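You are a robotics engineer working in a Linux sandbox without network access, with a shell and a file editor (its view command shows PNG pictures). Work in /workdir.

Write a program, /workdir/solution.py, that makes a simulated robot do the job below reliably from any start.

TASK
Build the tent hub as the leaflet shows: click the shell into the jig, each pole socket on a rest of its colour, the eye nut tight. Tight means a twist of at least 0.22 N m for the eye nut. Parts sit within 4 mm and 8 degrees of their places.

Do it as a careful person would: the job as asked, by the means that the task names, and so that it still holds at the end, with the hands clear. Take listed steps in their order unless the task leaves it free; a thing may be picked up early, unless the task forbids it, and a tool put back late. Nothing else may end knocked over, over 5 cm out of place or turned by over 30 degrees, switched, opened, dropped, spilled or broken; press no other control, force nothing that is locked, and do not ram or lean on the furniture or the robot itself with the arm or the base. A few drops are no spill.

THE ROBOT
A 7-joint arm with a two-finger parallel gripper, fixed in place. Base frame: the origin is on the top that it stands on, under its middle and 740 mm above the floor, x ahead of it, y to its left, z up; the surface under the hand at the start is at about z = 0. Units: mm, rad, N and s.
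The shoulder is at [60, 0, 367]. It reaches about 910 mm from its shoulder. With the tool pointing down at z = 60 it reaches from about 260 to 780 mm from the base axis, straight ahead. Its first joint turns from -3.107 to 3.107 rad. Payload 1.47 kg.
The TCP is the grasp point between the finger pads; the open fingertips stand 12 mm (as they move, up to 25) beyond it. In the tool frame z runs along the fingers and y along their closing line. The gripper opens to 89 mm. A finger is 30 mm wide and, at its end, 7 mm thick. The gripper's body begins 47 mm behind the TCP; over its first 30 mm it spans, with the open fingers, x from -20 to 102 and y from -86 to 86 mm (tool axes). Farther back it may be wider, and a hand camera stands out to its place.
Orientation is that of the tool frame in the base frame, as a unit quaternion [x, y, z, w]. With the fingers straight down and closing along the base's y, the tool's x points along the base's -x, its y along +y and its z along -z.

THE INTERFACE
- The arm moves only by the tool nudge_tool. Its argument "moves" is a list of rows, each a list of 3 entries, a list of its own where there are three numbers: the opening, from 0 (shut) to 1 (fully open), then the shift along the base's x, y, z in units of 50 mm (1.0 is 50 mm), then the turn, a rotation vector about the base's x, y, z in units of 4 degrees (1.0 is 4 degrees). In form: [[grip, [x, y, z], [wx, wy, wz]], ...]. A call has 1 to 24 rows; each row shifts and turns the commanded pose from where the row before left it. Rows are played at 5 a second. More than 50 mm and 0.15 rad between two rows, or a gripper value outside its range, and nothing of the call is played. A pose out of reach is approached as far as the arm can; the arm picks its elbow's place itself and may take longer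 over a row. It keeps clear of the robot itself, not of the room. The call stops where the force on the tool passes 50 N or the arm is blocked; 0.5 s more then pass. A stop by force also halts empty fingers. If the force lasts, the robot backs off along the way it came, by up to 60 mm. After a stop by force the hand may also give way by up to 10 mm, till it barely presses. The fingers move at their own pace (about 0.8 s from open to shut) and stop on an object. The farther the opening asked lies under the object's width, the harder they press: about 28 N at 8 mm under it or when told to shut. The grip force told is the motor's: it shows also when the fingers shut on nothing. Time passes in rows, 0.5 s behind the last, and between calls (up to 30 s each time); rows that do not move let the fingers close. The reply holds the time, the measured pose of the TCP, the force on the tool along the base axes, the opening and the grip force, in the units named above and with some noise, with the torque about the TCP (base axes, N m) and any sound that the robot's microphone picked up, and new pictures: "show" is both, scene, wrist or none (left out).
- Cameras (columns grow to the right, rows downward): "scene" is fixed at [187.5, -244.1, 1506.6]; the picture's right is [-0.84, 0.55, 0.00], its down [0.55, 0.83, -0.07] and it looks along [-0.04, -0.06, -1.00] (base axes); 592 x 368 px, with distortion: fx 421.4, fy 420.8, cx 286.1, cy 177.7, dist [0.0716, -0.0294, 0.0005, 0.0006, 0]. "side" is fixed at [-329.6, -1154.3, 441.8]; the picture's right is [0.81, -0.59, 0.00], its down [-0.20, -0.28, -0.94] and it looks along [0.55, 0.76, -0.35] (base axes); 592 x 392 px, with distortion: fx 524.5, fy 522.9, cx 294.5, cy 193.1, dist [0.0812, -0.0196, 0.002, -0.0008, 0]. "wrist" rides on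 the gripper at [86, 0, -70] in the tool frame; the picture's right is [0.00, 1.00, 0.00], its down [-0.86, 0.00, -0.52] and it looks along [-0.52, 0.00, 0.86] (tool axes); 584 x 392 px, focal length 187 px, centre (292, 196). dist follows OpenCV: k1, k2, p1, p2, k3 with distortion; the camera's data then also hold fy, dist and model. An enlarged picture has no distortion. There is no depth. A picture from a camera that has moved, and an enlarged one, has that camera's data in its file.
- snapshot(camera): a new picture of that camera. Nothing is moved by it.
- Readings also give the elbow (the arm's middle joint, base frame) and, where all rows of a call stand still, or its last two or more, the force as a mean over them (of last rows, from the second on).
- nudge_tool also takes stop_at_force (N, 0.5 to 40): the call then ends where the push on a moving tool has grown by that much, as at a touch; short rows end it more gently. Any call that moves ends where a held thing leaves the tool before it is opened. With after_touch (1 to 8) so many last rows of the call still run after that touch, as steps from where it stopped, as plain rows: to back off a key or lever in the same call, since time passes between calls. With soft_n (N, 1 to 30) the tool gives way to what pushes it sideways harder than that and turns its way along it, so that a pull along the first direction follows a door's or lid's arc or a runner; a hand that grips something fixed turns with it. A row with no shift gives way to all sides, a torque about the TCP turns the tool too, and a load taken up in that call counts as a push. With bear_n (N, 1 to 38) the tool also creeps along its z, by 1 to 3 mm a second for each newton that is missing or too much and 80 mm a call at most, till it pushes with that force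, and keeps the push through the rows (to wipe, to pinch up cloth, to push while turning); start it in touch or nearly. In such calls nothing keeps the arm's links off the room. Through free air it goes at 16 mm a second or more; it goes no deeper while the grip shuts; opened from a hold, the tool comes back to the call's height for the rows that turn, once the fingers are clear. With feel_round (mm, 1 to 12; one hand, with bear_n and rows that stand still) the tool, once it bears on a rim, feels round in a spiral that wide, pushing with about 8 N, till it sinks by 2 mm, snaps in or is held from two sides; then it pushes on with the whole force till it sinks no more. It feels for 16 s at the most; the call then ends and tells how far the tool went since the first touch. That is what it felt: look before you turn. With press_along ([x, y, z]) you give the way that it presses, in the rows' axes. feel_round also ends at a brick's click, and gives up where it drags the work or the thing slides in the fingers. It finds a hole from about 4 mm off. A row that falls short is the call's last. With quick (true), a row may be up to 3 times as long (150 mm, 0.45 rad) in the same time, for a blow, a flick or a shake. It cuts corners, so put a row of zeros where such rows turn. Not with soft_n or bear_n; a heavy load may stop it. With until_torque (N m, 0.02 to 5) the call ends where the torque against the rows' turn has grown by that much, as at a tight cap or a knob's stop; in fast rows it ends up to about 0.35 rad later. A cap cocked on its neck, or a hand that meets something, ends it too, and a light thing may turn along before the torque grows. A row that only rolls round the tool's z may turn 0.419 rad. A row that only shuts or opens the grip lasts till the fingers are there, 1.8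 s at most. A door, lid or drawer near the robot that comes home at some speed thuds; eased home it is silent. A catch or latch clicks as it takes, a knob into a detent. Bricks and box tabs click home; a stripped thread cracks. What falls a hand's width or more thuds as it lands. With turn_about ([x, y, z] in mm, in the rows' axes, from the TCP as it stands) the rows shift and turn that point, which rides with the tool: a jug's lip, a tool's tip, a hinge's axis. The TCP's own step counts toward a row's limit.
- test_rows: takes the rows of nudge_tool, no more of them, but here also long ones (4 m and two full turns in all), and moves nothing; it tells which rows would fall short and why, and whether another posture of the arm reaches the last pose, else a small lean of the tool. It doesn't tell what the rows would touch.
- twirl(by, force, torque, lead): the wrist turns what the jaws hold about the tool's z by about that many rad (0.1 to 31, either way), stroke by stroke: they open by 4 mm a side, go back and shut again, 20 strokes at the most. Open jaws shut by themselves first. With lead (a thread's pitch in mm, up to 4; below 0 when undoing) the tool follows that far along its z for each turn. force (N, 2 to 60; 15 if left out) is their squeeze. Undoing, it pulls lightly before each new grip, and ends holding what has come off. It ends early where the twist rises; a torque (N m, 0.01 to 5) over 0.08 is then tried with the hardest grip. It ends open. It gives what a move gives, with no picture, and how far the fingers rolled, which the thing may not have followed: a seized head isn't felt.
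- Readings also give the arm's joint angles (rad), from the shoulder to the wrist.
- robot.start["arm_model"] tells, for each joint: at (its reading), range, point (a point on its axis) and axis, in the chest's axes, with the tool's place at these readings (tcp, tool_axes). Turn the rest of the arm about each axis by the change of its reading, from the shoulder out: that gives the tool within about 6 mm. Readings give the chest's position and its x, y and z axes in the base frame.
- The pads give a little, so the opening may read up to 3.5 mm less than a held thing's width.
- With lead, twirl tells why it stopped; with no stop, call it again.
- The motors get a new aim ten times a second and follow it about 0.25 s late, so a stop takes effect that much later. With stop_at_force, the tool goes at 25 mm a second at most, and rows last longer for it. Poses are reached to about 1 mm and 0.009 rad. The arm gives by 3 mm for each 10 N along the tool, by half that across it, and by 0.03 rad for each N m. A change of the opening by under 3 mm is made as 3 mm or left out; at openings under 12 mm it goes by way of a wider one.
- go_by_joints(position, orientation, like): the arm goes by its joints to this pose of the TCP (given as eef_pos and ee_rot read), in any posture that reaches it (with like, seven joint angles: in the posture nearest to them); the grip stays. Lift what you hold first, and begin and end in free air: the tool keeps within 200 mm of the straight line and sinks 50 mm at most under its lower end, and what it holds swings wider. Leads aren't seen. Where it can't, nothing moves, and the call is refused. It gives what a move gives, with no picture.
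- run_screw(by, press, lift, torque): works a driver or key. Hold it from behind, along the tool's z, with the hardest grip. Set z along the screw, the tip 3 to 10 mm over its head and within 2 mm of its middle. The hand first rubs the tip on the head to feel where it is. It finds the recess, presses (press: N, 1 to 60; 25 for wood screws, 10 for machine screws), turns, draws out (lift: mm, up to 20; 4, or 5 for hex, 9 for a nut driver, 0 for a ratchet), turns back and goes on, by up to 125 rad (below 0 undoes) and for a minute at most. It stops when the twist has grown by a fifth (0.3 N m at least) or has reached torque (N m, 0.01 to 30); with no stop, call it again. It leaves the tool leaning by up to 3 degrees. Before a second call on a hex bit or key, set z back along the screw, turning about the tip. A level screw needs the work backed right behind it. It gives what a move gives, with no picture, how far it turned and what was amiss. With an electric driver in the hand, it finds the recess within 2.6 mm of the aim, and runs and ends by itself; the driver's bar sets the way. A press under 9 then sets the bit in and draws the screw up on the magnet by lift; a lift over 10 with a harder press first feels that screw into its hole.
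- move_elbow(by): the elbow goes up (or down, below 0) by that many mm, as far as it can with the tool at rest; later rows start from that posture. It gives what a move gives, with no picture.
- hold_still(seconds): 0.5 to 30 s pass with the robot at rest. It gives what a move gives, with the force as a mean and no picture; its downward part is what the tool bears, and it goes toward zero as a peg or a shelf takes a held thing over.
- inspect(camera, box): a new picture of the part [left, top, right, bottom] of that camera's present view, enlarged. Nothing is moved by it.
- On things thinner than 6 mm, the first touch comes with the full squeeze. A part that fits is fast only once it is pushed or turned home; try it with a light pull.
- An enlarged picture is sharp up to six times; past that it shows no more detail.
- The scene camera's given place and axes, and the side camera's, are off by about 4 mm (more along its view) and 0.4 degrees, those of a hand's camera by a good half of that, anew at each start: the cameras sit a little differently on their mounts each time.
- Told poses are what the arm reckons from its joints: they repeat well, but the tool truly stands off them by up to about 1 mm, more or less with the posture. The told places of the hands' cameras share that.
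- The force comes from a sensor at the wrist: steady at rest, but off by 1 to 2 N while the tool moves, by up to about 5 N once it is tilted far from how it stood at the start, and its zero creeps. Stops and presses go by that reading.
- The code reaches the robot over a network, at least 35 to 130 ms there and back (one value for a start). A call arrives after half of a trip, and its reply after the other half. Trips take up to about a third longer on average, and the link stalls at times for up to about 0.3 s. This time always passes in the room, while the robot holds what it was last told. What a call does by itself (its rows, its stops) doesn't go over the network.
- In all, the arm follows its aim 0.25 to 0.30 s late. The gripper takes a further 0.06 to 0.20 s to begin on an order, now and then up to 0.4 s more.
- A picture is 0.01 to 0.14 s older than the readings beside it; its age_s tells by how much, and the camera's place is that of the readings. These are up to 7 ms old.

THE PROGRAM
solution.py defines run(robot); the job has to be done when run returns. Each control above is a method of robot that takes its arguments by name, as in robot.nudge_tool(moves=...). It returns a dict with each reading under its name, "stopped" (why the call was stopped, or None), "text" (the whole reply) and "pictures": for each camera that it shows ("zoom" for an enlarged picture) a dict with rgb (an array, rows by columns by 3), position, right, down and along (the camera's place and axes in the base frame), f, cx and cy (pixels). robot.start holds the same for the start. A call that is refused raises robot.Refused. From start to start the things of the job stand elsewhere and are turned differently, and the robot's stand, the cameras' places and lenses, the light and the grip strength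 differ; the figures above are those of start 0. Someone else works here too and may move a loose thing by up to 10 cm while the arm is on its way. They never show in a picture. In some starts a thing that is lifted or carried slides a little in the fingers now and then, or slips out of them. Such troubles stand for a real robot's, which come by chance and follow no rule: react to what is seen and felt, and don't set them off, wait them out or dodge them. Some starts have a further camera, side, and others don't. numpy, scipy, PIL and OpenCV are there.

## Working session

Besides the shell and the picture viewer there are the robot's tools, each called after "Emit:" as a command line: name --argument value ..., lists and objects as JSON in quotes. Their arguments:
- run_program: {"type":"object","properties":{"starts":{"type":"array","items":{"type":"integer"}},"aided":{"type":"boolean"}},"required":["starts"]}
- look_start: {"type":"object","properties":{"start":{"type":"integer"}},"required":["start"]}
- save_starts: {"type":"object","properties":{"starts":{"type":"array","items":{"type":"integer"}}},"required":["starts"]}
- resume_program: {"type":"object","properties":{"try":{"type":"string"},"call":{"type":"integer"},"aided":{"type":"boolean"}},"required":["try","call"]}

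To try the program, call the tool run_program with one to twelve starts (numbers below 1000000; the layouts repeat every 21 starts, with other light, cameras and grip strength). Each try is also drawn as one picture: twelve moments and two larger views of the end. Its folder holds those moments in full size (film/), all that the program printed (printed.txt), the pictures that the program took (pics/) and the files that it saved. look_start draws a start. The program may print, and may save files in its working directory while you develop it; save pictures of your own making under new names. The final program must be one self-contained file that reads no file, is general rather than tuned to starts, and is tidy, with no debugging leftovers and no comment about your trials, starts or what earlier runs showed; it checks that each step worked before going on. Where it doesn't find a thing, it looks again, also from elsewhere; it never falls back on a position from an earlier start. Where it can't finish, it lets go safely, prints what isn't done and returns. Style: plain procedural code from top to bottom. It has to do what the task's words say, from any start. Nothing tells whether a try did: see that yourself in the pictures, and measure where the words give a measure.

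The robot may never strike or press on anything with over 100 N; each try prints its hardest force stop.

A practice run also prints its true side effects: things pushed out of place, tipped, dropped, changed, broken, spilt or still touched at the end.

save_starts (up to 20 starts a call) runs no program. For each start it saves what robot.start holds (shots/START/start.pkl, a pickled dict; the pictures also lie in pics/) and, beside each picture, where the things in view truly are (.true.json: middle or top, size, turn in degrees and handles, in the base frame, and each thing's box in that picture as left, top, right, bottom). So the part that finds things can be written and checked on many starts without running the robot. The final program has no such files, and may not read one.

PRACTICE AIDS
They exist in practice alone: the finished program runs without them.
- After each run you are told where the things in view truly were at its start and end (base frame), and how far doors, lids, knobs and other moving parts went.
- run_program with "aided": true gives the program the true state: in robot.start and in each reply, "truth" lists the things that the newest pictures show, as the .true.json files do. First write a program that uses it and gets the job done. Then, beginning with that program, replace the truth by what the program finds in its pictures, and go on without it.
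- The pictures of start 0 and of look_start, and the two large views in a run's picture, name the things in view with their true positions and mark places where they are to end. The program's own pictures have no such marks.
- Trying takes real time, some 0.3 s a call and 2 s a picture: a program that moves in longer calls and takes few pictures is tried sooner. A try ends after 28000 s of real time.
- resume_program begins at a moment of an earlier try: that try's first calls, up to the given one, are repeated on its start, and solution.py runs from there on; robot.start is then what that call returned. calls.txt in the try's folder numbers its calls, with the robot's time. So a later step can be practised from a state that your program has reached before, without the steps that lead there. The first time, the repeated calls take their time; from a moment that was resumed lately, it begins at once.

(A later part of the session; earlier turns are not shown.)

```bash
cd /workdir; cat dev/p1_geom.py dev/p2_shapes.py dev/p3_vision.py
```

```text
from itertools import product

import cv2
import numpy as np
from scipy.ndimage import map_coordinates
from scipy.spatial import ConvexHull
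from scipy.spatial.transform import Rotation

X, Y, Z = np.eye(3)
DEG = np.pi / 180


# ---------------------------------------------------------------- poses (4 x 4, mm)

def frame(place=(0, 0, 0), turn=(0, 0, 0)):
    pose = np.eye(4)
    pose[:3, :3] = Rotation.from_rotvec(turn).as_matrix()
    pose[:3, 3] = place
    return pose


def inv(pose):
    return np.linalg.inv(pose)


def put(pose, points):
    return np.asarray(points, float) @ pose[:3, :3].T + pose[:3, 3]


def unit(v):
    return v / (np.linalg.norm(v, axis=-1, keepdims=True) + 1e-12)


def moved(pose, shift=(0, 0, 0), turn=(0, 0, 0)):
    """The pose shifted, and turned about its own origin, along the base axes."""
    result = frame(pose[:3, 3] + shift, turn)
    result[:3, :3] = result[:3, :3] @ pose[:3, :3]
    return result


def gap(start, end):
    """The shift and the rotation vector from one pose to another."""
    return end[:3, 3] - start[:3, 3], Rotation.from_matrix(end[:3, :3] @ start[:3, :3].T).as_rotvec()


def heading(v):
    return np.arctan2(v[1], v[0])


def around(angle):
    angle = np.asarray(angle, float)
    return np.stack([np.cos(angle), np.sin(angle), 0 * angle], -1)


# ---------------------------------------------------------------- shapes: lists of convex solids

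def solid(points, **curves):
    hull = ConvexHull(points)
    return dict(faces=np.unique(hull.equations.round(5), axis=0), corners=hull.points[hull.vertices], **curves)


def block(points):
    hull = ConvexHull(points)
    lines = [hull.points[np.intersect1d(hull.simplices[i], hull.simplices[j])]
             for i, others in enumerate(hull.neighbors) for j in others
             if i < j and hull.equations[i, :3] @ hull.equations[j, :3] < 0.9]
    return solid(points, lines=lines)


def box(xs, ys, zs, pose=np.eye(4)):
    return block(put(pose, [(x, y, z) for x in xs for y in ys for z in zs]))


def prism(half, zs, angle):
    """An upright prism, mirrored about its x axis and turned by the angle."""
    return block(put(frame(turn=angle * Z), [(x, s * y, z) for x, y in half for s in (-1, 1) for z in zs]))


def tube(radius, low, high, hole=0):
    rim = radius * around(np.arange(24) * 15 * DEG)
    rims = [(r, z) for r in (radius, hole) if r for z in (low, high)]
    return solid(np.vstack([rim + low * Z, rim + high * Z]), rims=rims, side=(radius, low, high))


def ball(radius, z):
    points = [np.cos(a) * around(b) + np.sin(a) * Z for a in np.arange(-75, 76, 30) * DEG for b in np.arange(8) * 45 * DEG]
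    return solid(radius * np.array(points) + z * Z, ball=(radius, z))


def hoop(radius, wire, z):
    rim = (radius + wire) * around(np.arange(12) * 30 * DEG)[:, [0, 2, 1]] + z * Z
    return solid(np.vstack([rim - wire * Y, rim + wire * Y]), hoop=(radius, wire, z))


def depth(shape, points):
    """How far the points lie outside the shape (below 0: inside)."""
    return np.min([(points @ s['faces'][:, :3].T + s['faces'][:, 3]).max(-1) for s in shape], axis=0)


def hidden(shape, points, eye):
    """Which points the shape hides from the eye."""
    result = np.zeros(len(points), bool)
    for s in shape:
        if 'hoop' in s:
            continue
        near = points @ s['faces'][:, :3].T + s['faces'][:, 3] + 0.15
        rate = (eye - points) @ s['faces'][:, :3].T + 1e-9
        cross = -near / rate
        result |= np.where(rate < 0, cross, 0).max(1).clip(0) < np.where(rate > 0, cross, 1).min(1).clip(None, 1)
    return result


def outline(shape, eye, step):
    """Points and directions along the edges and contours that the eye sees, in the shape's axes."""
    points, ways = [], []

    def line(a, b):
        count = int(np.linalg.norm(b - a) / step)
        points.append(a + np.outer((np.arange(count) + 0.5) / max(count, 1), b - a))
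        ways.append(np.tile(unit(b - a), (count, 1)))

    def circle(radius, u, v):
        angles = np.linspace(0, 2 * np.pi, max(8, int(2 * np.pi * radius / step)), endpoint=False)[:, None]
        return radius * (np.cos(angles) * u + np.sin(angles) * v), np.cos(angles) * v - np.sin(angles) * u

    for s in shape:
        for a, b in s.get('lines', []):
            line(a, b)
        for radius, z in s.get('rims', []):
            rim, way = circle(radius, X, Y)
            points.append(rim + z * Z)
            ways.append(way)
        for centre, u, v in s.get('ovals', []):
            rim, way = circle(np.linalg.norm(u), unit(u), v / np.linalg.norm(u))
            points.append(rim + centre)
            ways.append(unit(way))
        if 'side' in s and np.hypot(*eye[:2]) > 1.5 * s['side'][0]:
            radius, low, high = s['side']
            for sign in (-1, 1):
                foot = radius * around(heading(eye) + sign * np.arccos(radius / np.hypot(*eye[:2])))
                line(foot + low * Z, foot + high * Z)
        if 'ball' in s:
            radius, z = s['ball']
            sight = unit(eye - z * Z)
            u = unit(np.cross(sight, Z))
            rim, way = circle(radius, u, np.cross(sight, u))
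            points.append(rim + z * Z)
            ways.append(way)
        if 'hoop' in s:
            radius, wire, z = s['hoop']
            rim, way = circle(radius, X, Z)
            for sign in (-1, 1):
                points.append(rim + z * Z + sign * wire * unit(np.cross(way, eye - rim - z * Z)))
                ways.append(way)
    points, ways = np.vstack(points), np.vstack(ways)
    seen = ~hidden(shape, points, eye)
    return points[seen], ways[seen]


# ---------------------------------------------------------------- the things of the job

SIXTHS = np.arange(6) * 60 * DEG


def jig_shape():
    rim = 124 * around((np.arange(24) + 0.5) * 15 * DEG)
    shape = [block(np.vstack([rim, rim + 12 * Z]))]
    recess = 17.9 * around((np.arange(7) + 0.5) * 60 * DEG) + 12 * Z
    shape[0]['lines'] += [recess[i:i + 2] for i in range(6)]
    prong = [(15.4, 16.3), (9.8, 16.3), (9.8, 24), (12.4, 28.4), (15.4, 28.4)]
    for angle in SIXTHS:
        turn = frame(turn=angle * Z)
        shape.append(box((98.3, 110.2), (-15.4, 15.4), (12, 16.3), turn))
        shape += [block(put(turn, [(x, side * y, z) for x in (98.3, 110.2) for y, z in prong])) for side in (-1, 1)]
    return shape


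def shell_shape():
    shape = [tube(17, 0, 10), tube(47.6, 10, 14), tube(6.9, 14, 49.5), tube(4, 49.5, 65.5)]
    for angle in SIXTHS + 30 * DEG:
        shape.append(prism([(35.9, 14), (43.8, 18.5), (47.2, 6.6)], (14, 32), angle))
        shape.append(prism([(19.8, 0), (35.6, 9.1)], (14, 29.2), angle))
    return shape


def leaflet_shape():
    """The leaning panel with its round drawings, its prop, and the wall behind it."""
    lean = frame(2 * Z, -29.7 * DEG * X)
    panel = box((-210.5, 210.5), (0, 3), (0, 304), lean)
    panel['lines'] = [line for line in panel['lines'] if put(inv(lean), line)[:, 1].max() < 1]
    panel['ovals'] = [(put(lean, [x, 0, z]), wide * X, high * lean[:3, 2]) for x, z, wide, high in (
        (-151, 228, 45.5, 32.5), (-50.5, 219.5, 42.5, 30), (-50.5, 235, 16, 14), (50.5, 211, 27.5, 23),
        (151, 219.5, 42.5, 30), (-151.5, 127, 35.5, 25), (-101.5, 50, 51, 36.5), (101, 47.5, 34.5, 34.5))]
    return [panel, solid([(x, y, z) for x in (-210, 210) for y, z in ((8, 0), (193, 0), (150, 255))]),
            solid(list(product((-500, 500), (200, 300), (0, 700))))]


def board_shape():
    pegs = [box((x - 1.5, x + 1.5), (y - 3, y + 3), (8, 17))
            for y in (-17, 39) for nest in np.arange(-2.5, 3) * 41 for x in (nest - 11.2, nest + 11.2)]
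    return [box((-122, 122), (-56, 56), (0, 8))] + pegs


def spots(radius, z):
    return radius * around(np.arange(12) * 30 * DEG + 0.2) + z * Z


def model(shape, painted, size, repeat=0, lying=np.eye(4)):
    """A thing's shape, points that show its colour, its radius, the turn after which it looks
    the same (0: any), and its pose when it lies on the table at the origin."""
    return dict(shape=shape, painted=painted, size=size, repeat=repeat * DEG, lying=lying)


SOCKET = model([tube(8.7, -16.7, 49, 5.5), tube(5, -40.2, -16.7), ball(9, -40.2)],
               5 * around(np.arange(12) * 1.1) + np.outer(np.linspace(-10, 44, 12), Z), 49, 360, frame(9 * Z, 90 * DEG * Y))
MODELS = {
    'jig': model(jig_shape(), spots(80, 12), 124, 60),
    'leaflet': model(leaflet_shape(), np.zeros((0, 3)), 260, 360),
    'socket rest': model(board_shape(), np.array([(x, y, 8) for x in (-105, -35, 35, 105) for y in (-40, 0, 48)]), 134, 180),
    'shell': model(shell_shape(), spots(30, 25), 48, 60),
    'cover': model([tube(48.1, 0, 3.7), tube(19, 3.7, 17.2, 7.5)], spots(36, 4), 48),
    'buffer ring': model([tube(18, 0, 16.3, 7.5)], spots(13, 16), 18),
    'red socket': SOCKET,
    'blue socket': SOCKET,
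    'washer': model([tube(14.9, 0, 7.7, 4.5)], spots(10, 8), 15),
    'eye nut': model([tube(12, 0, 15), hoop(15.4, 4, 32)], spots(15.4, 0)[:, [0, 2, 1]] + 32 * Z, 27, 360,
                     frame([0, 25, 15], 104 * DEG * X)),
    'stand': model([box((-141, 137), (-130, 222), (68, 101)), tube(110, 0, 68), box((-10, 125), (-65, 65), (101, 400)),
                    box((-140, -60), (130, 210), (101, 1200))], np.zeros((0, 3)), 260),
}


def corners_of(name):
    return np.vstack([np.vstack([s['corners'], s['corners'].mean(0)]) for s in MODELS[name]['shape']])


def fingertip(width):
    """How far the fingertips stand beyond the TCP at this opening."""
    return np.sqrt(55 ** 2 - (width / 2 - 9) ** 2) - 29.7


def hand_shape(width):
    """The camera, the body, its plug, the flange, and three pieces for each finger."""
    tip, inner = fingertip(width), width / 2
    shape = [box((75, 108), (-14, 14), (-103, -66)),
             block([(s * x, t * y, z) for s in (-1, 1) for t in (-1, 1) for x, y, z in ((22, 52, -43), (39, 47, -150))]),
             box((-59, -30), (-16, 16), (-128, -84)), box((-42, 42), (-50, 50), (-200, -150))]
    for side in (-1, 1):
        shape += [box((-15.5, 15.5), (side * inner, side * (inner + 7)), (tip - 46, tip)),
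                  box((-10, 10), (side * (inner + 7), side * (inner + 13)), (tip - 56, tip - 12)),
                  block([(x, side * y, z) for x in (-10, 10) for y, z in (
                      (inner + 8, tip - 41), (inner + 18, tip - 43), (inner + 50, tip - 75), (inner + 5, tip - 70),
                      (50, -100))])]
    return shape


# ---------------------------------------------------------------- finding things in pictures

def axes_of(picture):
    pose = frame(picture['position'])
    pose[:3, :3] = Rotation.from_matrix(np.array([picture[k] for k in ('right', 'down', 'along')]).T).as_matrix()
    return pose


def view_of(picture, pose, screens=()):
    """A picture with its camera's pose and the (shape, pose) pairs that may hide things in it."""
    rgb = cv2.GaussianBlur(picture['rgb'].astype(np.float32), (0, 0), 0.8)
    return dict(rgb=rgb, tone=np.sqrt(rgb / 255), pose=pose, f=picture['f'], screens=list(screens),
                centre=np.array([picture['cx'], picture['cy']]) - 0.5, size=np.array(rgb.shape[1::-1]))


def project(view, points):
    local = put(inv(view['pose']), points)
    return view['centre'] + view['f'] * local[..., :2] / np.maximum(local[..., 2:], 1)


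def pixel_size(view, point):
    return max(put(inv(view['pose']), point)[2], 30) / view['f']


def sample(image, pixels, border=cv2.BORDER_CONSTANT):
    pixels = np.asarray(pixels, np.float32).clip(-9999, 9999)
    return cv2.remap(image, pixels, None, cv2.INTER_LINEAR, borderMode=border)


def in_sight(view, points):
    pixels = project(view, points)
    seen = np.all((pixels > 2) & (pixels < view['size'] - 3), axis=-1)
    for shape, pose in view['screens']:
        seen[seen] = ~hidden(shape, put(inv(pose), points[seen]), put(inv(pose), view['pose'][:3, 3]))
    return seen


def edges_of(view, name, pose, step):
    """A thing's outline in the base frame, where it lies in the picture, and its direction there."""
    points, ways = outline(MODELS[name]['shape'], put(inv(pose), view['pose'][:3, 3]), step)
    points, ahead = put(pose, points), put(pose, points + ways)
    pixels = project(view, points)
    return points, pixels, unit(project(view, ahead) - pixels)


def tinted(name, rgb):
    """Whether these colours can be those of the thing."""
    red, green, blue = np.moveaxis(rgb + 4, -1, 0)
    grey = np.maximum(red, blue) < 1.5 * np.minimum(red, blue)
    return {'red socket': (red > 1.65 * green) & (green - blue < 0.3 * (red - blue)),
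            'blue socket': blue > 1.35 * red,
            'buffer ring': (green > 1.7 * blue) & (red < 1.6 * green),
            'washer': (red > 1.3 * blue) & (green > 1.15 * blue) | (red > 225),
            'jig': (red > 1.3 * blue) & (green > 1.1 * blue) | (blue > 200) & (red > 250),
            'socket rest': (red > 1.3 * blue) & (green > 1.1 * blue) | (blue > 200) & (red > 250),
            'shell': (np.abs(red - blue) < 0.4 * green + 14) & (green < 125)}.get(name, grey)


def edge_field(view, blur):
    """Per pixel, the strength of the edge there times the cosine and sine of twice its angle."""
    key = ('field', round(blur * 2))
    if key not in view:
        scale = max(round(blur * 2) / 2, 1)
        tone = cv2.GaussianBlur(view['tone'], (0, 0), 0.5 * scale)
        gx, gy = (cv2.Sobel(tone, cv2.CV_32F, i, 1 - i, scale=scale / 4) for i in (1, 0))
        tensor = np.dstack([(gy * gy - gx * gx).sum(2), -2 * (gx * gy).sum(2), (gx * gx + gy * gy).sum(2)])
        tensor = cv2.GaussianBlur(tensor, (0, 0), 0.6 * scale)
        view[key] = tensor[..., :2] / (tensor[..., 2:] + 0.06 ** 2)
    return view[key]


def agreement(view, name, pose, shifts, grain):
    """How well the picture's edges agree with the thing's outline at each shift of the pose."""
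    size = MODELS[name]['size']
    points, _, ways = edges_of(view, name, pose, max(size / 12, 2))
    if not len(points):
        return np.zeros(len(shifts))
    keep = np.linspace(0, len(points) - 1, min(len(points), int(40 + size))).astype(int)
    points, (u, v) = points[keep], ways[keep].T
    field = edge_field(view, 0.8 * grain / pixel_size(view, points.mean(0)))
    camera = inv(view['pose'])
    local = put(camera, points).astype(np.float32) + (shifts @ camera[:3, :3].T).astype(np.float32)[:, None]
    found = sample(field, view['centre'].astype(np.float32) + view['f'] * local[..., :2] / np.maximum(local[..., 2:], 1))
    return (found[..., 0] @ (u * u - v * v) + found[..., 1] @ (2 * u * v)) / len(points)


def grid(radius, step):
    line = np.arange(-int(radius / step), int(radius / step) + 1) * step
    points = np.stack(np.meshgrid(line, line, [0.0]), -1).reshape(-1, 3)
    return points[np.linalg.norm(points, axis=1) <= radius]


def level_attitudes(name, grain):
    """The thing lying on the table at the origin, turned every way."""
    thing = MODELS[name]
    return [frame(turn=turn * Z) @ thing['lying'] for turn in np.arange(0, thing['repeat'] or 1e-6, 1.5 * grain / thing['size'])]


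def search(views, name, places, grain, count=1, attitudes=None, facing=None):
    """The best (score, pose) pairs of a thing at one of the places: level or in one of the attitudes,
    and turned any way or facing a point."""
    thing, view, corners = MODELS[name], views[-1], corners_of(name)
    attitudes = attitudes or level_attitudes(name, grain)
    places = places[np.any([in_sight(v, places + 10 * Z) for v in views], axis=0)]
    cell_size = 0.25 * min(v['pose'][2, 3] for v in views)
    cells = np.floor(places[:, 0] / cell_size) * 1000 + np.floor(places[:, 1] / cell_size)
    results = []
    for cell, attitude in product(np.unique(cells), attitudes):
        middle = places[cells == cell].mean(0)
        pose, shifts = moved(attitude, middle), places[cells == cell] - middle
        shifts = shifts[shifts[:, 2] + put(pose, corners)[:, 2].min() > -4]
        if not len(shifts) or facing is not None and unit(facing - middle) @ pose[:3, 1] > -0.5:
            continue
        if len(thing['painted']):
            colours = sample(view['rgb'], project(view, put(pose, thing['painted'][::2]) + shifts[:, None]))
            shifts = shifts[(tinted(name, colours) & colours.any(-1)).mean(1) > 0.55]
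        if len(shifts):
            scores = np.mean([agreement(v, name, pose, shifts, grain) for v in views], axis=0)
            results += [(scores[i], moved(pose, shifts[i])) for i in np.argsort(-scores)[:1 if len(attitudes) > 1 else 8]]
    best = []
    for score, pose in sorted(results, key=lambda result: -result[0]):
        if len(best) < count and all(np.linalg.norm(middle_of(name, pose) - middle_of(name, other)) > 15 for _, other in best):
            best.append((score, pose))
    return best


def middle_of(name, pose):
    return put(pose, inv(MODELS[name]['lying'])[:3, 3] * Z)


def measure(view, name, pose, reach):
    """Match the outline with the nearest edges. Gives, for each point that is in sight, its place,
    the direction across the outline, how far the edge lies that way (mm) and the edge's weight."""
    scale = pixel_size(view, middle_of(name, pose))
    points, pixels, ways = edges_of(view, name, pose, max(1.2, 3 * scale))
    seen = in_sight(view, points)
    points, pixels, ways = points[seen], pixels[seen], ways[seen]
    if len(points) < 12:
        return np.zeros((0, 3)), np.zeros((0, 3)), np.zeros(0), np.zeros(0)
    across = ways[:, ::-1] * [1, -1]
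    span = int(np.clip(reach / scale, 2, 30))
    steps = np.arange(-span - 2, span + 3)
    left, mid, right = (sample(view['tone'], (pixels + a * ways)[:, None] + steps[:, None] * across[:, None],
                               cv2.BORDER_REPLICATE) for a in (-1.5, 0, 1.5))
    profile = (left + mid + right) / 3
    slope = np.linalg.norm(profile[:, 2:] - profile[:, :-2], axis=-1)
    inner = slope[:, 1:-1]
    crooked = np.linalg.norm(right - left, axis=-1)[:, 2:-2]
    strength = (inner >= slope[:, 2:]) * (inner >= slope[:, :-2]) * inner / (inner + crooked + 0.035)
    row, best = np.arange(len(points)), (strength * np.exp(-(steps[2:-2] / span) ** 2)).argmax(1)
    a, b, c = slope[row, best], slope[row, best + 1], slope[row, best + 2]
    offset = steps[2:-2][best] + np.clip(0.5 * (a - c) / (a - 2 * b + c - 1e-9), -0.5, 0.5)
    local = put(inv(view['pose']), points)
    normal = np.column_stack([across, -(across * local[:, :2]).sum(1) / local[:, 2]])
    length = np.linalg.norm(normal, axis=1)
    normal = normal @ view['pose'][:3, :3].T / length[:, None]
    return points, normal, offset * local[:, 2] / view['f'] / length, strength[row, best]


def solve(slopes, offsets, weights, slack, drift, reach):
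    """Robust least squares, with each unknown held to its first value within its slack."""
    step, hold = np.zeros(len(slack)), 1 / np.asarray(slack, float) ** 2
    for _ in range(6):
        w = weights / (1 + ((offsets - slopes @ step) / max(reach / 3, 0.2)) ** 2)
        step = np.linalg.solve(slopes.T @ (slopes * w[:, None]) + np.diag(hold), slopes.T @ (w * offsets) - hold * drift)
    return step


def fit(views, name, pose, slack, reaches=(3, 2, 1.2, 0.8, 0.6)):
    """Refine a pose on the edges in the views. The slack tells how far it may shift (mm) and turn
    (rad) along the three axes. Gives the pose and the share of its outline that the last view shows."""
    drift = np.zeros(6)
    for reach in reaches:
        pivot = middle_of(name, pose)
        points, normals, offsets, weights = map(np.concatenate, zip(*(measure(v, name, pose, reach) for v in views)))
        if not len(points):
            return pose, 0
        slopes = np.hstack([normals, np.cross(points - pivot, normals)])
        step = solve(slopes, offsets, weights * 300 * len(views) / len(points), slack, drift, reach)
        pose = frame(pivot + step[:3], step[3:]) @ frame(-pivot) @ pose
        drift += step
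    return pose, quality(views[-1], name, pose)


def quality(view, name, pose):
    """From 0 to 1: how well the edges and the colour in the view bear out this pose."""
    tolerance = max(0.7, 1.2 * pixel_size(view, middle_of(name, pose)))
    _, _, offsets, weights = measure(view, name, pose, 2 * tolerance)
    painted = put(pose, MODELS[name]['painted'])
    painted = painted[in_sight(view, painted)]
    if not len(offsets):
        return 0
    good = np.mean(weights * np.exp(-(offsets / tolerance) ** 2))
    if len(painted) < 3 or view.get('edges only'):
        return good
    return good if tinted(name, sample(view['rgb'], project(view, painted)[None])).mean() >= 0.5 else 0.6 * good


def calibrate(views, jig):
    """Fit the jig's pose and the error of the camera's mount together, on views from several sides."""
    told, fix, drift = [view['pose'] for view in views], np.eye(4), np.zeros(12)
    for reach in (8, 6, 4, 3, 2, 1.5, 1, 1):
        parts = []
        for view, pose in zip(views, told):
            view['pose'] = pose @ fix
            points, normals, offsets, weights = measure(view, 'jig', jig, reach)
            axes, eye = view['pose'][:3, :3], view['pose'][:3, 3]
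            parts.append((np.hstack([normals, np.cross(points - jig[:3, 3], normals),
                                     -normals @ axes, -np.cross(points - eye, normals) @ axes]), offsets, weights))
        step = solve(*map(np.concatenate, zip(*parts)), [20, 20, 0.01, 1e-5, 1e-5, 0.2] + [3] * 3 + [0.006] * 3, drift, reach)
        jig, fix, drift = moved(jig, step[:3], step[3:6]), fix @ frame(step[6:9], step[9:]), drift + step
    for view, pose in zip(views, told):
        view['pose'] = pose @ fix
    return jig, fix


def share_seen(view, name, pose):
    points = edges_of(view, name, pose, MODELS[name]['size'] / 10)[0]
    return in_sight(view, points).sum() / max(len(points), 1)
```

```bash
cd /workdir; cat dev/p4_plan.py dev/p5_move.py
```

```text
# ---------------------------------------------------------------- the arm's reach and the room around it

SHOULDER = np.array([60.0, 0, 0])
HOVER = 58
state = {}


def frames(places, turns):
    poses = np.tile(np.eye(4), (len(turns), 1, 1))
    poses[:, :3, :3] = Rotation.from_rotvec(turns).as_matrix()
    poses[:, :3, 3] = places
    return poses


def put_all(poses, points):
    return points @ poses[:, :3, :3].transpose(0, 2, 1) + poses[:, None, :3, 3]


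def arm_at(joints):
    """For rows of joint angles: the tool's pose, and a point on each joint's axis and its direction."""
    arm, pose, points, axes = state['arm'], np.tile(state['chest'], (len(joints), 1, 1)), [], []
    for angles, at, point, axis in zip(joints.T, arm['at'], arm['point'], arm['axis']):
        points.append(pose[:, :3, :3] @ point + pose[:, :3, 3])
        axes.append(pose[:, :3, :3] @ axis)
        pose = pose @ frames(point, np.outer(angles - at, axis)) @ frame(-np.array(point))
    tool = frame(arm['tcp'], Rotation.from_matrix(np.transpose(arm['tool_axes'])).as_rotvec())
    return pose @ tool, np.stack(points, 1), np.stack(axes, 1)


def postures(poses, seeds=None):
    """Joint angles for tool poses, and a cost for each: high near the limits, infinite out of reach."""
    low, high = np.transpose(state['arm']['range'])
    joints = np.zeros((len(poses), 7)) + ([0, 0.4, 0, 2.1, 0, 0.6, 0] if seeds is None else seeds)
    if seeds is None:
        joints[:, 0] = heading((poses[:, :3, 3] - 200 * poses[:, :3, 2] - SHOULDER).T)
        joints[:, 6] = np.angle(np.exp(1j * (joints[:, 0] - heading(poses[:, :3, 1].T) - np.pi / 2)))
    for turn in range(30):
        tool, points, axes = arm_at(joints)
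        error = np.hstack([(poses[:, :3, 3] - tool[:, :3, 3]) / 300,
                           Rotation.from_matrix(poses[:, :3, :3] @ tool[:, :3, :3].transpose(0, 2, 1)).as_rotvec()])
        slopes = np.dstack([np.cross(axes, tool[:, None, :3, 3] - points) / 300, axes])
        square = slopes.transpose(0, 2, 1) @ slopes
        pull = -joints * [0, 0, 0.2, 0, 0.2, 0, 0] * (turn < 20 and seeds is None)
        rest = error[..., None] - slopes.transpose(0, 2, 1) @ pull[..., None]
        step = pull + (slopes @ np.linalg.solve(square + 0.002 * np.eye(6), rest))[..., 0]
        joints = np.clip(joints + step / np.maximum(np.abs(step).max(1, keepdims=True) / 0.4, 1), low + 0.08, high - 0.08)
    strain = np.column_stack([-0.6 - joints[:, 1], 0.9 - joints[:, 3], joints[:, 3] - 2.75, np.abs(joints[:, 4]) - 1,
                              np.abs(joints[:, 2]) - 0.35, 0.3 * (np.abs(joints[:, 6]) - 1.6),
                              8 * (0.1 - np.linalg.eigvalsh(square)[:, 0].clip(0) ** 0.5)])
    return joints, np.where(np.abs(error).max(1) < 0.002, ((strain.clip(0) / 0.3) ** 2).sum(1), np.inf)


def room_near(centre, cell, things):
    """For each of some heights, a map of the level distance to whatever stands higher."""
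    origin = centre[:2] - 256 * cell
    solids = [put(t['pose'], s['corners']) for t in things for s in MODELS[t['name']]['shape']]
    solids = [c for c in solids if np.all(c[:, :2].max(0) > origin) and np.all(c[:, :2].min(0) < origin + 512 * cell)]
    levels = np.unique([0, *range(20, 280, 30), *(np.ceil(c[:, 2].max() * 2 - 0.01) / 2 for c in solids)]).clip(0)
    maps = [np.zeros((512, 512), np.float32)]
    for level in levels:
        free = np.ones((512, 512), np.uint8)
        for corners in solids:
            above = corners[:, 2] > level + 0.01
            if above.any():
                high, low = corners[above, None], corners[~above]
                cut = low + (level - low[:, 2:]) / (high[..., 2:] - low[:, 2:]) * (high - low)
                points = np.vstack([corners[above], cut.reshape(-1, 3)])[:, :2]
                cv2.fillConvexPoly(free, cv2.convexHull(np.int32(np.round((points - origin) / cell))), 0)
        maps.append(cv2.distanceTransform(free, cv2.DIST_L2, 3).clip(0, 999) * cell)
    return dict(origin=origin, cell=cell, levels=levels, maps=np.array(maps))


def clearance(room, points, margins):
    """For each row of points, the least room to the side beyond their margins (below 0: blocked)."""
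    column, row = np.moveaxis(np.round((points[..., :2] - room['origin']) / room['cell']).astype(int).clip(0, 511), -1, 0)
    return (room['maps'][np.searchsorted(room['levels'], points[..., 2] - margins), row, column] - margins).min(-1)


def hand_clearance(room, poses, width, spare=0):
    points = []
    for s in hand_shape(width):
        points += [np.linspace(a, b, 10) for a, b in s['lines']]
        points += [(s['corners'] + s['corners'][:, None]).reshape(-1, 3) / 2]
    points = np.unique(np.vstack(points).round(1), axis=0)
    margins = 1 + spare + 0.07 * (fingertip(width) - points[:, 2])
    return clearance(room, put_all(poses, points), margins)


def arm_clearance(joints):
    """The room between the forearm or wrist and the table, the leaflet or what stands on the jig."""
    points = arm_at(joints)[1]
    points = np.concatenate([np.linspace(points[:, a], points[:, b], 7, axis=1) for a, b in ((3, 5), (5, 6))], axis=1)
    room = points[..., 2] - 25
    for thing in state['things']:
        if thing['name'] in ('leaflet', 'shell'):
            room = np.minimum(room, depth(MODELS[thing['name']]['shape'], put(inv(thing['pose']), points)))
    return room.min(1) - 70


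def outward(place):
    return unit((place - SHOULDER) * [1, 1, 0])


def radius(places):
    return np.linalg.norm((places - SHOULDER)[..., :2], axis=-1)


def things_named(name):
    return [t for t in state['things'] if t['name'] == name]


def others(thing):
    return [t for t in state['things'] if t is not thing]


def close_to(poses, pose, angle, distance):
    return np.abs((poses - pose)[:, :3] / [angle, angle, angle, distance]).max((1, 2)) < 1


def tried_before(poses):
    """A cost for tool poses that are much like those of earlier grips and pushes."""
    return 4 * sum(close_to(poses, pose, 0.2, 10) for pose in state['tried'])


def rated(poses, costs, room, width, spare=0):
    """Tool poses that are clear and in reach, as (cost, index, joints), the cheapest first."""
    free = hand_clearance(room, poses, width, spare)
    costs = costs + np.where(free < 0, np.inf, 3 / (1 + free.clip(0) / 1.5))
    for refused in state['refused']:
        costs[close_to(poses, refused, 0.15, 70)] = np.inf
    keep = np.flatnonzero(np.isfinite(costs))
    if not len(keep):
        return []
    joints, strain = postures(poses[keep])
    strain = np.maximum(strain, postures(poses[keep] + (frame(HOVER * Z) - np.eye(4)), joints)[1])
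    costs = costs[keep] + strain + np.where(arm_clearance(joints) < 0, np.inf, 0)
    return [(costs[i], keep[i], joints[i]) for i in np.argsort(costs) if np.isfinite(costs[i])]


def legs_between(ends, angles, bend):
    """Poses and joint angles from one end to the other, bent outward by so much, and so close together
    that the tool keeps its height between them."""
    bow = np.abs(arm_at(angles.mean(0)[None])[0][0] - ends.mean(0))[:3, 3] @ [0.15, 0.15, 1]
    angles = np.linspace(*angles, max(int(np.sqrt(bow / 35)) + 2, 4 if bend else 2))
    poses = arm_at(angles)[0]
    poses[:, 2, 3] = np.linspace(*ends[:, 2, 3], len(poses))
    poses[:, :3, 3] += bend * np.sin(np.linspace(0, np.pi, len(poses)))[:, None] * outward(poses[:, :3, 3])
    poses[[0, -1]] = ends
    return poses, *postures(poses, angles)


def way_out(pose, height, out, low):
    """The corners of a way from the pose up to the height and, if it is near the robot, so far outward.
    With low, the outward part comes first."""
    up, away = max(height - pose[2, 3], 0) * Z, out * (radius(pose[:3, 3]) < 320) * outward(pose[:3, 3])
    return np.array([pose, moved(pose, away if low else up), moved(pose, up + away)])


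def route(goal, joints, load):
    """A low way to the goal: straight up, across in legs that the joints run, and straight down. Gives the
    poses of these three parts, or None. The load is points in the tool's axes."""
    start, things = state['tool'], others(state['held'])
    room, open_room = (room_near((start[:3, 3] + goal[:3, 3]) / 2, 4, some)
                       for some in (things, [t for t in things if t['name'] != 'stand']))
    near = radius(np.array([start[:3, 3], goal[:3, 3]])).min() < 320
    exits = [(0, 0), (70, 0), (130, 0), (70, 1), (130, 1)] if near else [(0, 0)]
    options = product((0, 15, 30, 45, 60, 80, 100, 125, 150, 180, 220, 270, 330), exits, (0, -90, 70, -190))
    for rise, (out, low), bend in sorted(options, key=lambda option: option[0] + 0.2 * option[1][0] + 0.6 * abs(option[2])):
        ways = np.array([way_out(pose, min(start[2, 3], goal[2, 3]) + rise, out, low) for pose in (start, goal)])
        straight = np.linspace(ways[:, :2], ways[:, 1:], 12)
        slides = np.vstack(straight[:, :, 1 - low])
        if min(hand_clearance(room, slides, state['width'], -3).min(), clearance(open_room, put_all(slides, load), 5).min(),
               depth(MODELS['stand']['shape'], put_all(straight.reshape(-1, 4, 4)[2:], load)).min() - 3) < 0:
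            continue
        angles, costs = postures(np.vstack([ways[:, 2], ways[:, 1]]), [state['joints'], joints] * 2)
        if np.isinf(costs[1::2]).any() or np.isinf(costs[::2]).any() and np.abs(ways[0, 2] - start).max() > 1:
            continue
        poses, angles, costs = legs_between(ways[:, 2], angles[:2], bend)
        path = np.vstack([np.linspace(a, b, 30) for a, b in zip(angles, angles[1:])])
        across = arm_at(path)[0]
        if np.isfinite(costs[1:]).all() and min(hand_clearance(room, across, state['width'], 10).min(), arm_clearance(path).min(),
                                                clearance(room, put_all(across, load), 14).min()) > 0:
            return ways[0, 1:], list(zip(poses[1:], angles[1:])), ways[1, 1::-1]
    return None


# ---------------------------------------------------------------- choosing grips and places

# Width between the pads, height of the grip on the part, and how far below that the fingers may reach.
GRIPS = {'shell': (13.8, 42, 9), 'buffer ring': (36, 13, 4.5), 'cover': (38, 12, 6), 'washer': (29.8, 5.5, 4),
         'red socket': (17.8, 9, 7), 'blue socket': (17.8, 9, 7), 'eye nut': (38.8, 32, 5.8), 'standing nut': (8, 32, 11)}


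def kind_of(thing):
    return 'standing nut' if thing['name'] == 'eye nut' and thing['pose'][2, 2] > 0.9 else thing['name']


def grip_at(point, closing, pitch, width, opening, below):
    """The tool's pose with the pads' lowest corner so far below the point, and a cost for how little
    of the pads bears on the part."""
    down = unit(np.cross(closing, np.cross(-Z, closing)))
    along = np.cos(pitch) * down + np.sin(pitch) * np.cross(closing, down)
    side = np.cross(closing, along)
    below -= (opening / 2 + 7) * abs(closing[2])
    inset = min(15.5, below / (abs(side[2]) + np.sqrt(2 * abs(side[2] * along[2])) + 1e-6))
    deep = (below - inset * abs(side[2])) / max(-along[2], 0.1)
    pose = np.eye(4)
    pose[:3] = np.column_stack([side, closing, along,
                                point + np.sign(side[2]) * (15.5 - inset) * side - (fingertip(width) - deep) * along])
    return pose, (12 / deep + 6 / inset + 3 * (1 + along[2]) if deep > 1.8 else np.inf)


def grips_on(thing, opening):
    """All the ways to take a part where it lies: tool poses and their costs."""
    name, pose = kind_of(thing), thing['pose']
    width, height, below = GRIPS[name]
    pitches = np.arange(-42, 43, 7) * DEG
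    if 'socket' in name:
        level = unit(np.cross(pose[:3, 2], Z))
        grips = [(put(pose, at * Z), side * put(frame(turn=roll * DEG * pose[:3, 2]), level), pitch, 0.1 * abs(at - 6))
                 for at in (-8, -1, 5, 10, 22, 34, 45) for side in (-1, 1) for roll in (-10, -5, 0, 5, 10) for pitch in pitches]
    elif name == 'eye nut':
        grips = [(put(pose, height * Z), side * around(heading(pose[:3, 0]) + turn * DEG) if turn else side * pose[:3, 0], pitch, 0.2 * abs(turn))
                 for side in (-1, 1) for turn in (-20, -10, 0, 10, 20) for pitch in np.arange(-64, 65, 4) * DEG]
    elif name == 'standing nut':
        grips = [(put(pose, height * Z), side * pose[:3, 1], pitch, 3 * abs(pitch)) for side in (-1, 1) for pitch in pitches]
    else:
        grips = [(put(pose, height * Z), pose[:3, :3] @ way, pitch, 0) for way in around(np.arange(36) * 10 * DEG) for pitch in pitches]
    poses, costs = zip(*(grip_at(*grip[:3], width, opening, below) for grip in grips))
    return np.array(poses), np.array(costs) + [grip[3] for grip in grips]


def seats_for(name):
    """The poses in which the part is in its place on the jig."""
    jig = things_named('jig')[0]['pose']
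    if 'socket' not in name:
        return [jig @ frame({'shell': 4.2, 'buffer ring': 18.2, 'cover': 36.2, 'washer': 53.7, 'eye nut': 61.4}[name] * Z)]
    seats = [jig @ frame(turn=angle * Z) @ frame([69, 0, 26], 91.5 * DEG * Y)
             for angle, colour in zip(SIXTHS, state['rests']) if colour == name]
    return [seat for seat in seats if all(np.linalg.norm((t['pose'] - seat)[:3, 3]) > 20
                                          for t in state['things'] if t.get('seated'))]


def spun(poses, step):
    return np.array([pose @ frame(turn=angle * DEG * Z) for pose in poses for angle in range(0, 360, step)])


def free_spots(thing):
    """Places on the table, between the jig and where parts have lain, that have room around them."""
    jig = things_named('jig')[0]['pose'][:3, 3]
    spots = np.array([(jig + share * (place - jig)) * [1, 1, 0] for place in state['table'] for share in (1, 0.8, 0.6)])
    room = room_near(jig, 4, others(thing))
    free = clearance(room, spots[:, None] + 2 * Z, 0)
    cost = np.abs(radius(spots) - 490) / 60 + 150 / (free - MODELS[thing['name']]['size']).clip(1)
    return spots[np.argsort(cost)[:6]]


def targets_for(thing, errand):
    """The part's poses for an errand, their costs and the room around them. The errand is to 'seat' it,
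    to 'stand' it up on the table or to 'shift' it to a free spot."""
    name = thing['name']
    if errand == 'seat':
        poses = spun(seats_for(name), {'shell': 60, 'red socket': 5, 'blue socket': 5}.get(name, 15))
        poses[:, 2, 3] += 8.5 * (name == 'buffer ring')
        return poses, np.zeros(len(poses)), room_near(poses[:, :3, 3].mean(0), 1, others(thing))
    attitudes = [(resting_pose(thing), 0)]
    if errand == 'stand':
        attitudes = [(frame(12 * abs(np.sin(lean)) * Z, lean * X), 12 * abs(lean)) for lean in np.arange(-12, 13, 6) * DEG]
    poses, costs = map(np.array, zip(*[(frame(spot, turn * DEG * Z) @ attitude, cost + 0.3 * rank)
                                       for rank, spot in enumerate(free_spots(thing))
                                       for attitude, cost in attitudes for turn in range(0, 360, 20)]))
    if kind_of(thing) == 'eye nut' and errand == 'shift':
        pointing = (poses[:, :3, 2] * outward(poses[:, :3, 3])).sum(1)
        costs += 20 * (1 - np.abs(pointing)) + np.abs(radius(poses[:, :3, 3]) - 520 + 90 * pointing) / 40
    return poses, costs, room_near(poses[:, :3, 3].mean(0), 2.5, others(thing))


def resting_pose(thing):
    """The part as it would rest on the table at the origin, with the same side up."""
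    lying = MODELS[thing['name']]['lying']
    up = thing['pose'][2, :3]
    if kind_of(thing) == 'standing nut':
        return np.eye(4)
    if 'socket' in thing['name']:
        return lying @ frame(turn=(np.pi - heading(up)) * Z)
    return lying @ frame(turn=np.pi * Z * (up @ lying[2, :3] < 0))


def set_down_choices(width, grip, targets, spare=0):
    """Where the part, held with the tool at this pose in its own axes, can be let go:
    (cost, its pose, joint angles), the best first."""
    poses, costs, room = targets
    tools = poses @ grip
    keep = np.flatnonzero((tools[:, 2, 2] < -0.3) & (np.abs(tools[:, 2, 1]) < 0.35))
    costs = costs + 6 * (1 + tools[:, 2, 2]) + 30 * tools[:, 2, 1] ** 2
    return [(cost, poses[keep[i]], joints) for cost, i, joints in rated(tools[keep], costs[keep], room, width + 7, spare)]


def plan_pick(thing, errand):
    """The best grip on the part with which the errand can be done: (cost, tool pose, joint angles, opening)."""
    name, picks = kind_of(thing), []
    room, targets = room_near(thing['pose'][:3, 3], 1, others(thing)), targets_for(thing, errand)
    for extra, penalty in ((12, 0), (6.5, 1.5)):
        opening = GRIPS[name][0] + extra
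        poses, costs = grips_on(thing, opening)
        costs += tried_before(poses) - 1.5 * close_to(poses, moved(state['tool'], -HOVER * Z), 0.28, 25)
        picks += [(cost + penalty, poses[i], joints, opening) for cost, i, joints in rated(poses, costs, room, opening)]
    best, tried = (np.inf, None, None, None), []
    for cost, pose, joints, opening in sorted(picks, key=lambda pick: pick[0]):
        grip = inv(thing['pose']) @ pose
        kind = grip[:3, 1:].ravel() if name == 'eye nut' else grip[2, [0, 2, 3]]
        if cost + 0.5 > best[0]:
            break
        if not any(np.abs(kind - other).max() < 0.03 for other in tried):
            tried.append(kind)
            choices = set_down_choices(GRIPS[name][0], grip, targets)
            if choices and cost + 0.5 * choices[0][0] < best[0]:
                best = (cost + 0.5 * choices[0][0], pose, joints, opening)
    return best


def open_ways(thing, room, fixed_room):
    """The best level directions in which a part can slide into the open, as (cost, direction)."""
    name, pose = thing['name'], thing['pose']
    turns = np.array([0, 8, -8, 180, 188, 172] if 'socket' in name else range(0, 360, 15)) * DEG
    ways = []
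    for way in around(heading(pose[:3, 2]) + turns):
        track = put(pose, MODELS[name]['painted']) + np.linspace(5, 55, 8)[:, None, None] * way
        if clearance(fixed_room, track, 2).min() > 0:
            end = radius(track[-1].mean(0))
            ways.append((150 / (clearance(room, track[-1] * [1, 1, 0] + 4 * Z, 0) + 15) + max(end - 650, 250 - end, 0) / 15, way))
    return sorted(ways, key=lambda option: option[0])[:8]


def plan_push(thing):
    """A way to slide a part that can't be gripped into the open with the shut fingers, from behind or with their
    tips on it or in its hole: (the tool's first pose, its joint angles, its last pose), or None."""
    name, pose = thing['name'], thing['pose']
    middle, corners, hole = middle_of(name, pose), put(pose, corners_of(name)), put(pose, GRIPS[name][1] * Z) - 3 * Z
    room, full_room, fixed_room = (room_near(middle, 1, things) for things in (
        others(thing), state['things'], [t for t in others(thing) if t['name'] not in GRIPS or t.get('seated')]))
    heights = [height for height in corners[:, 2].min() + np.array([3, 10, 14]) if height < middle[2] + 9]
    options, leans = [], [(0, 0), *product((18, 36), (0, -35, 35, 180))]
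    for (cost, way), quarter, (lean, side) in product(open_ways(thing, room, fixed_room), range(4), leans):
        tool = (frame(turn=lean * DEG * around(heading(outward(middle)) + (side - 90) * DEG))
                @ frame(turn=(heading(way) + quarter * np.pi / 2) * Z) @ frame(turn=np.pi * X))
        tips = put(tool, [(x, y, fingertip(0)) for x in (-15.5, 15.5) for y in (-7, 7)])
        tip, rear = tips[tips[:, 2] < tips[:, 2].min() + 1].mean(0), middle + way * ((corners - middle) @ way).min()
        touches = [((rear - back * way) * [1, 1, 0] + height * Z, back, lean / 10 + height / 10 + back / 20 - quarter % 2 / 2)
                   for height in heights for back in (14, 24, 34)]
        touches.append((hole, 0, abs(tool[2, 1]) * 3 + 3 * (0.6 - abs(tool[2, 0])) if name == 'eye nut' else 8 + lean / 10))
        for point, back, extra in touches:
            first = moved(tool, point - tip)
            options.append((first, moved(first, 15 * Z * (back == 0)), moved(first, (back + 45) * way), cost + extra))
    if not options:
        return None
    firsts, touches, lasts, costs = map(np.array, zip(*options))
    costs[hand_clearance(full_room, touches, 0) < 0] = np.inf
    for share in (0.33, 0.67, 1):
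        costs[hand_clearance(fixed_room, firsts + share * (lasts - firsts), 0) < 0] = np.inf
    for _, i, joints in rated(firsts, costs + tried_before(firsts), room, 0):
        if np.isfinite(postures(lasts[i:i + 1], joints)[1][0]):
            return firsts[i], joints, lasts[i]
    return None


# ---------------------------------------------------------------- moving and looking

WRIST_CAMERA = (85.7, 0, -69.8)


def note(reply):
    tool = frame(reply['eef_pos'] + state['bias'], Rotation.from_quat(reply['ee_rot']).as_rotvec())
    heard = reply['text'].partition('heard:')[2]
    state.update(reply=reply, tool=tool, joints=np.array(reply['joint angles']), width=reply['gripper_width'],
                 force=np.array(reply['contact_force']), clicked='snap' in heard or state['clicked'] and 'pop' not in heard)
    if reply['stopped']:
        state['aim'] = tool
    return reply


def move(robot, poses, step=30, swing=0.12, **options):
    """Go through the poses in straight rows. Tells whether the arm got through unstopped."""
    rows = []
    for pose in poses:
        shift, turn = gap(state['aim'], pose)
        count = int(np.ceil(max(np.linalg.norm(shift) / step, np.linalg.norm(turn) / swing) - 1e-3))
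        places = np.linspace(state['aim'][:3, 3], pose[:3, 3], count + 1).round(1)  # the arm takes steps of 0.1 mm
        rows += [[state['opening'] / 89, (way / 50).tolist(), (turn / count / 4 / DEG).tolist()] for way in np.diff(places, axis=0)]
        state['aim'] = pose
    return not any(note(robot.nudge_tool(moves=rows[i:i + 24], **options))['stopped'] for i in range(0, len(rows), 24))


def stay(robot, count=1, **options):
    return note(robot.nudge_tool(moves=[[state['opening'] / 89, [0, 0, 0], [0, 0, 0]]] * count, **options))


def set_opening(robot, opening):
    state['opening'] = float(np.clip(opening, 0, 89))
    stay(robot)


def lift(robot, height, **options):
    return move(robot, [moved(state['aim'], height * Z)], **options)


def settle(robot, pose, point):
    """Correct small lags of the joints, so that the point, which rides with the tool, is over its place."""
    local = put(inv(pose), point)
    for _ in range(3):
        miss = point - put(state['tool'], local)
        if np.hypot(*miss[:2]) < 0.5 or not move(robot, [moved(state['aim'], 0.6 * miss * [1, 1, 0])]):
            return


def travel(robot, goal, joints=None):
    """Go to the goal round everything that is known. Tells whether the tool got there."""
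    held = state['held']
    load = put(inv(state['grip']), corners_of(held['name'])) if held else np.zeros((1, 3))
    way = route(goal, postures(goal[None])[0][0] if joints is None else joints, load)
    if way is None:
        state['refused'].append(goal)
        return False
    up, legs, down = way
    if np.abs(up[-1] - state['tool']).max() > 2 and not move(robot, up):
        return False
    for pose, angles in legs:
        try:
            note(robot.go_by_joints(position=(pose[:3, 3] - state['bias']).tolist(), like=angles.tolist(),
                                    orientation=Rotation.from_matrix(pose[:3, :3]).as_quat().tolist()))
        except robot.Refused:
            state['refused'].append(goal)
            return False
        if state['reply']['stopped']:
            return False
        state['aim'] = pose
    return move(robot, down)


def camera_view(camera):
    """Where a camera is now, as a view without a picture."""
    picture = state['cameras'][camera]
    pose = state['tool'] @ state['mount'] if camera == 'wrist' else axes_of(picture)
    return dict(pose=pose @ state['fix'][camera], f=picture['f'], centre=np.array([picture['cx'], picture['cy']]),
                size=np.array(picture['rgb'].shape[1::-1]), screens=[])


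def take(robot, camera, centre, zoom):
    """An enlarged view round a pixel of the camera."""
    size = camera_view(camera)['size']
    half = size / 2 / np.clip(zoom, 1, 6)
    centre = np.clip(centre, half, size - half)
    picture = robot.inspect(camera=camera, box=np.round([*(centre - half), *(centre + half)]).tolist())['pictures']['zoom']
    screens = [(MODELS[t['name']]['shape'], t['pose']) for t in things_named('leaflet') + things_named('stand')]
    return view_of(picture, axes_of(picture) @ state['fix'][camera], screens + [(hand_shape(state['width'])[1:], state['tool'])])


def look(robot, points, margin, camera='wrist'):
    """A view that holds the points and a margin round them."""
    whole = camera_view(camera)
    pixels = project(whole, points)
    span = np.ptp(pixels, axis=0) + 2 * margin / pixel_size(whole, points.mean(0))
    return take(robot, camera, (pixels.min(0) + pixels.max(0)) / 2, (whole['size'] / span).min())
```

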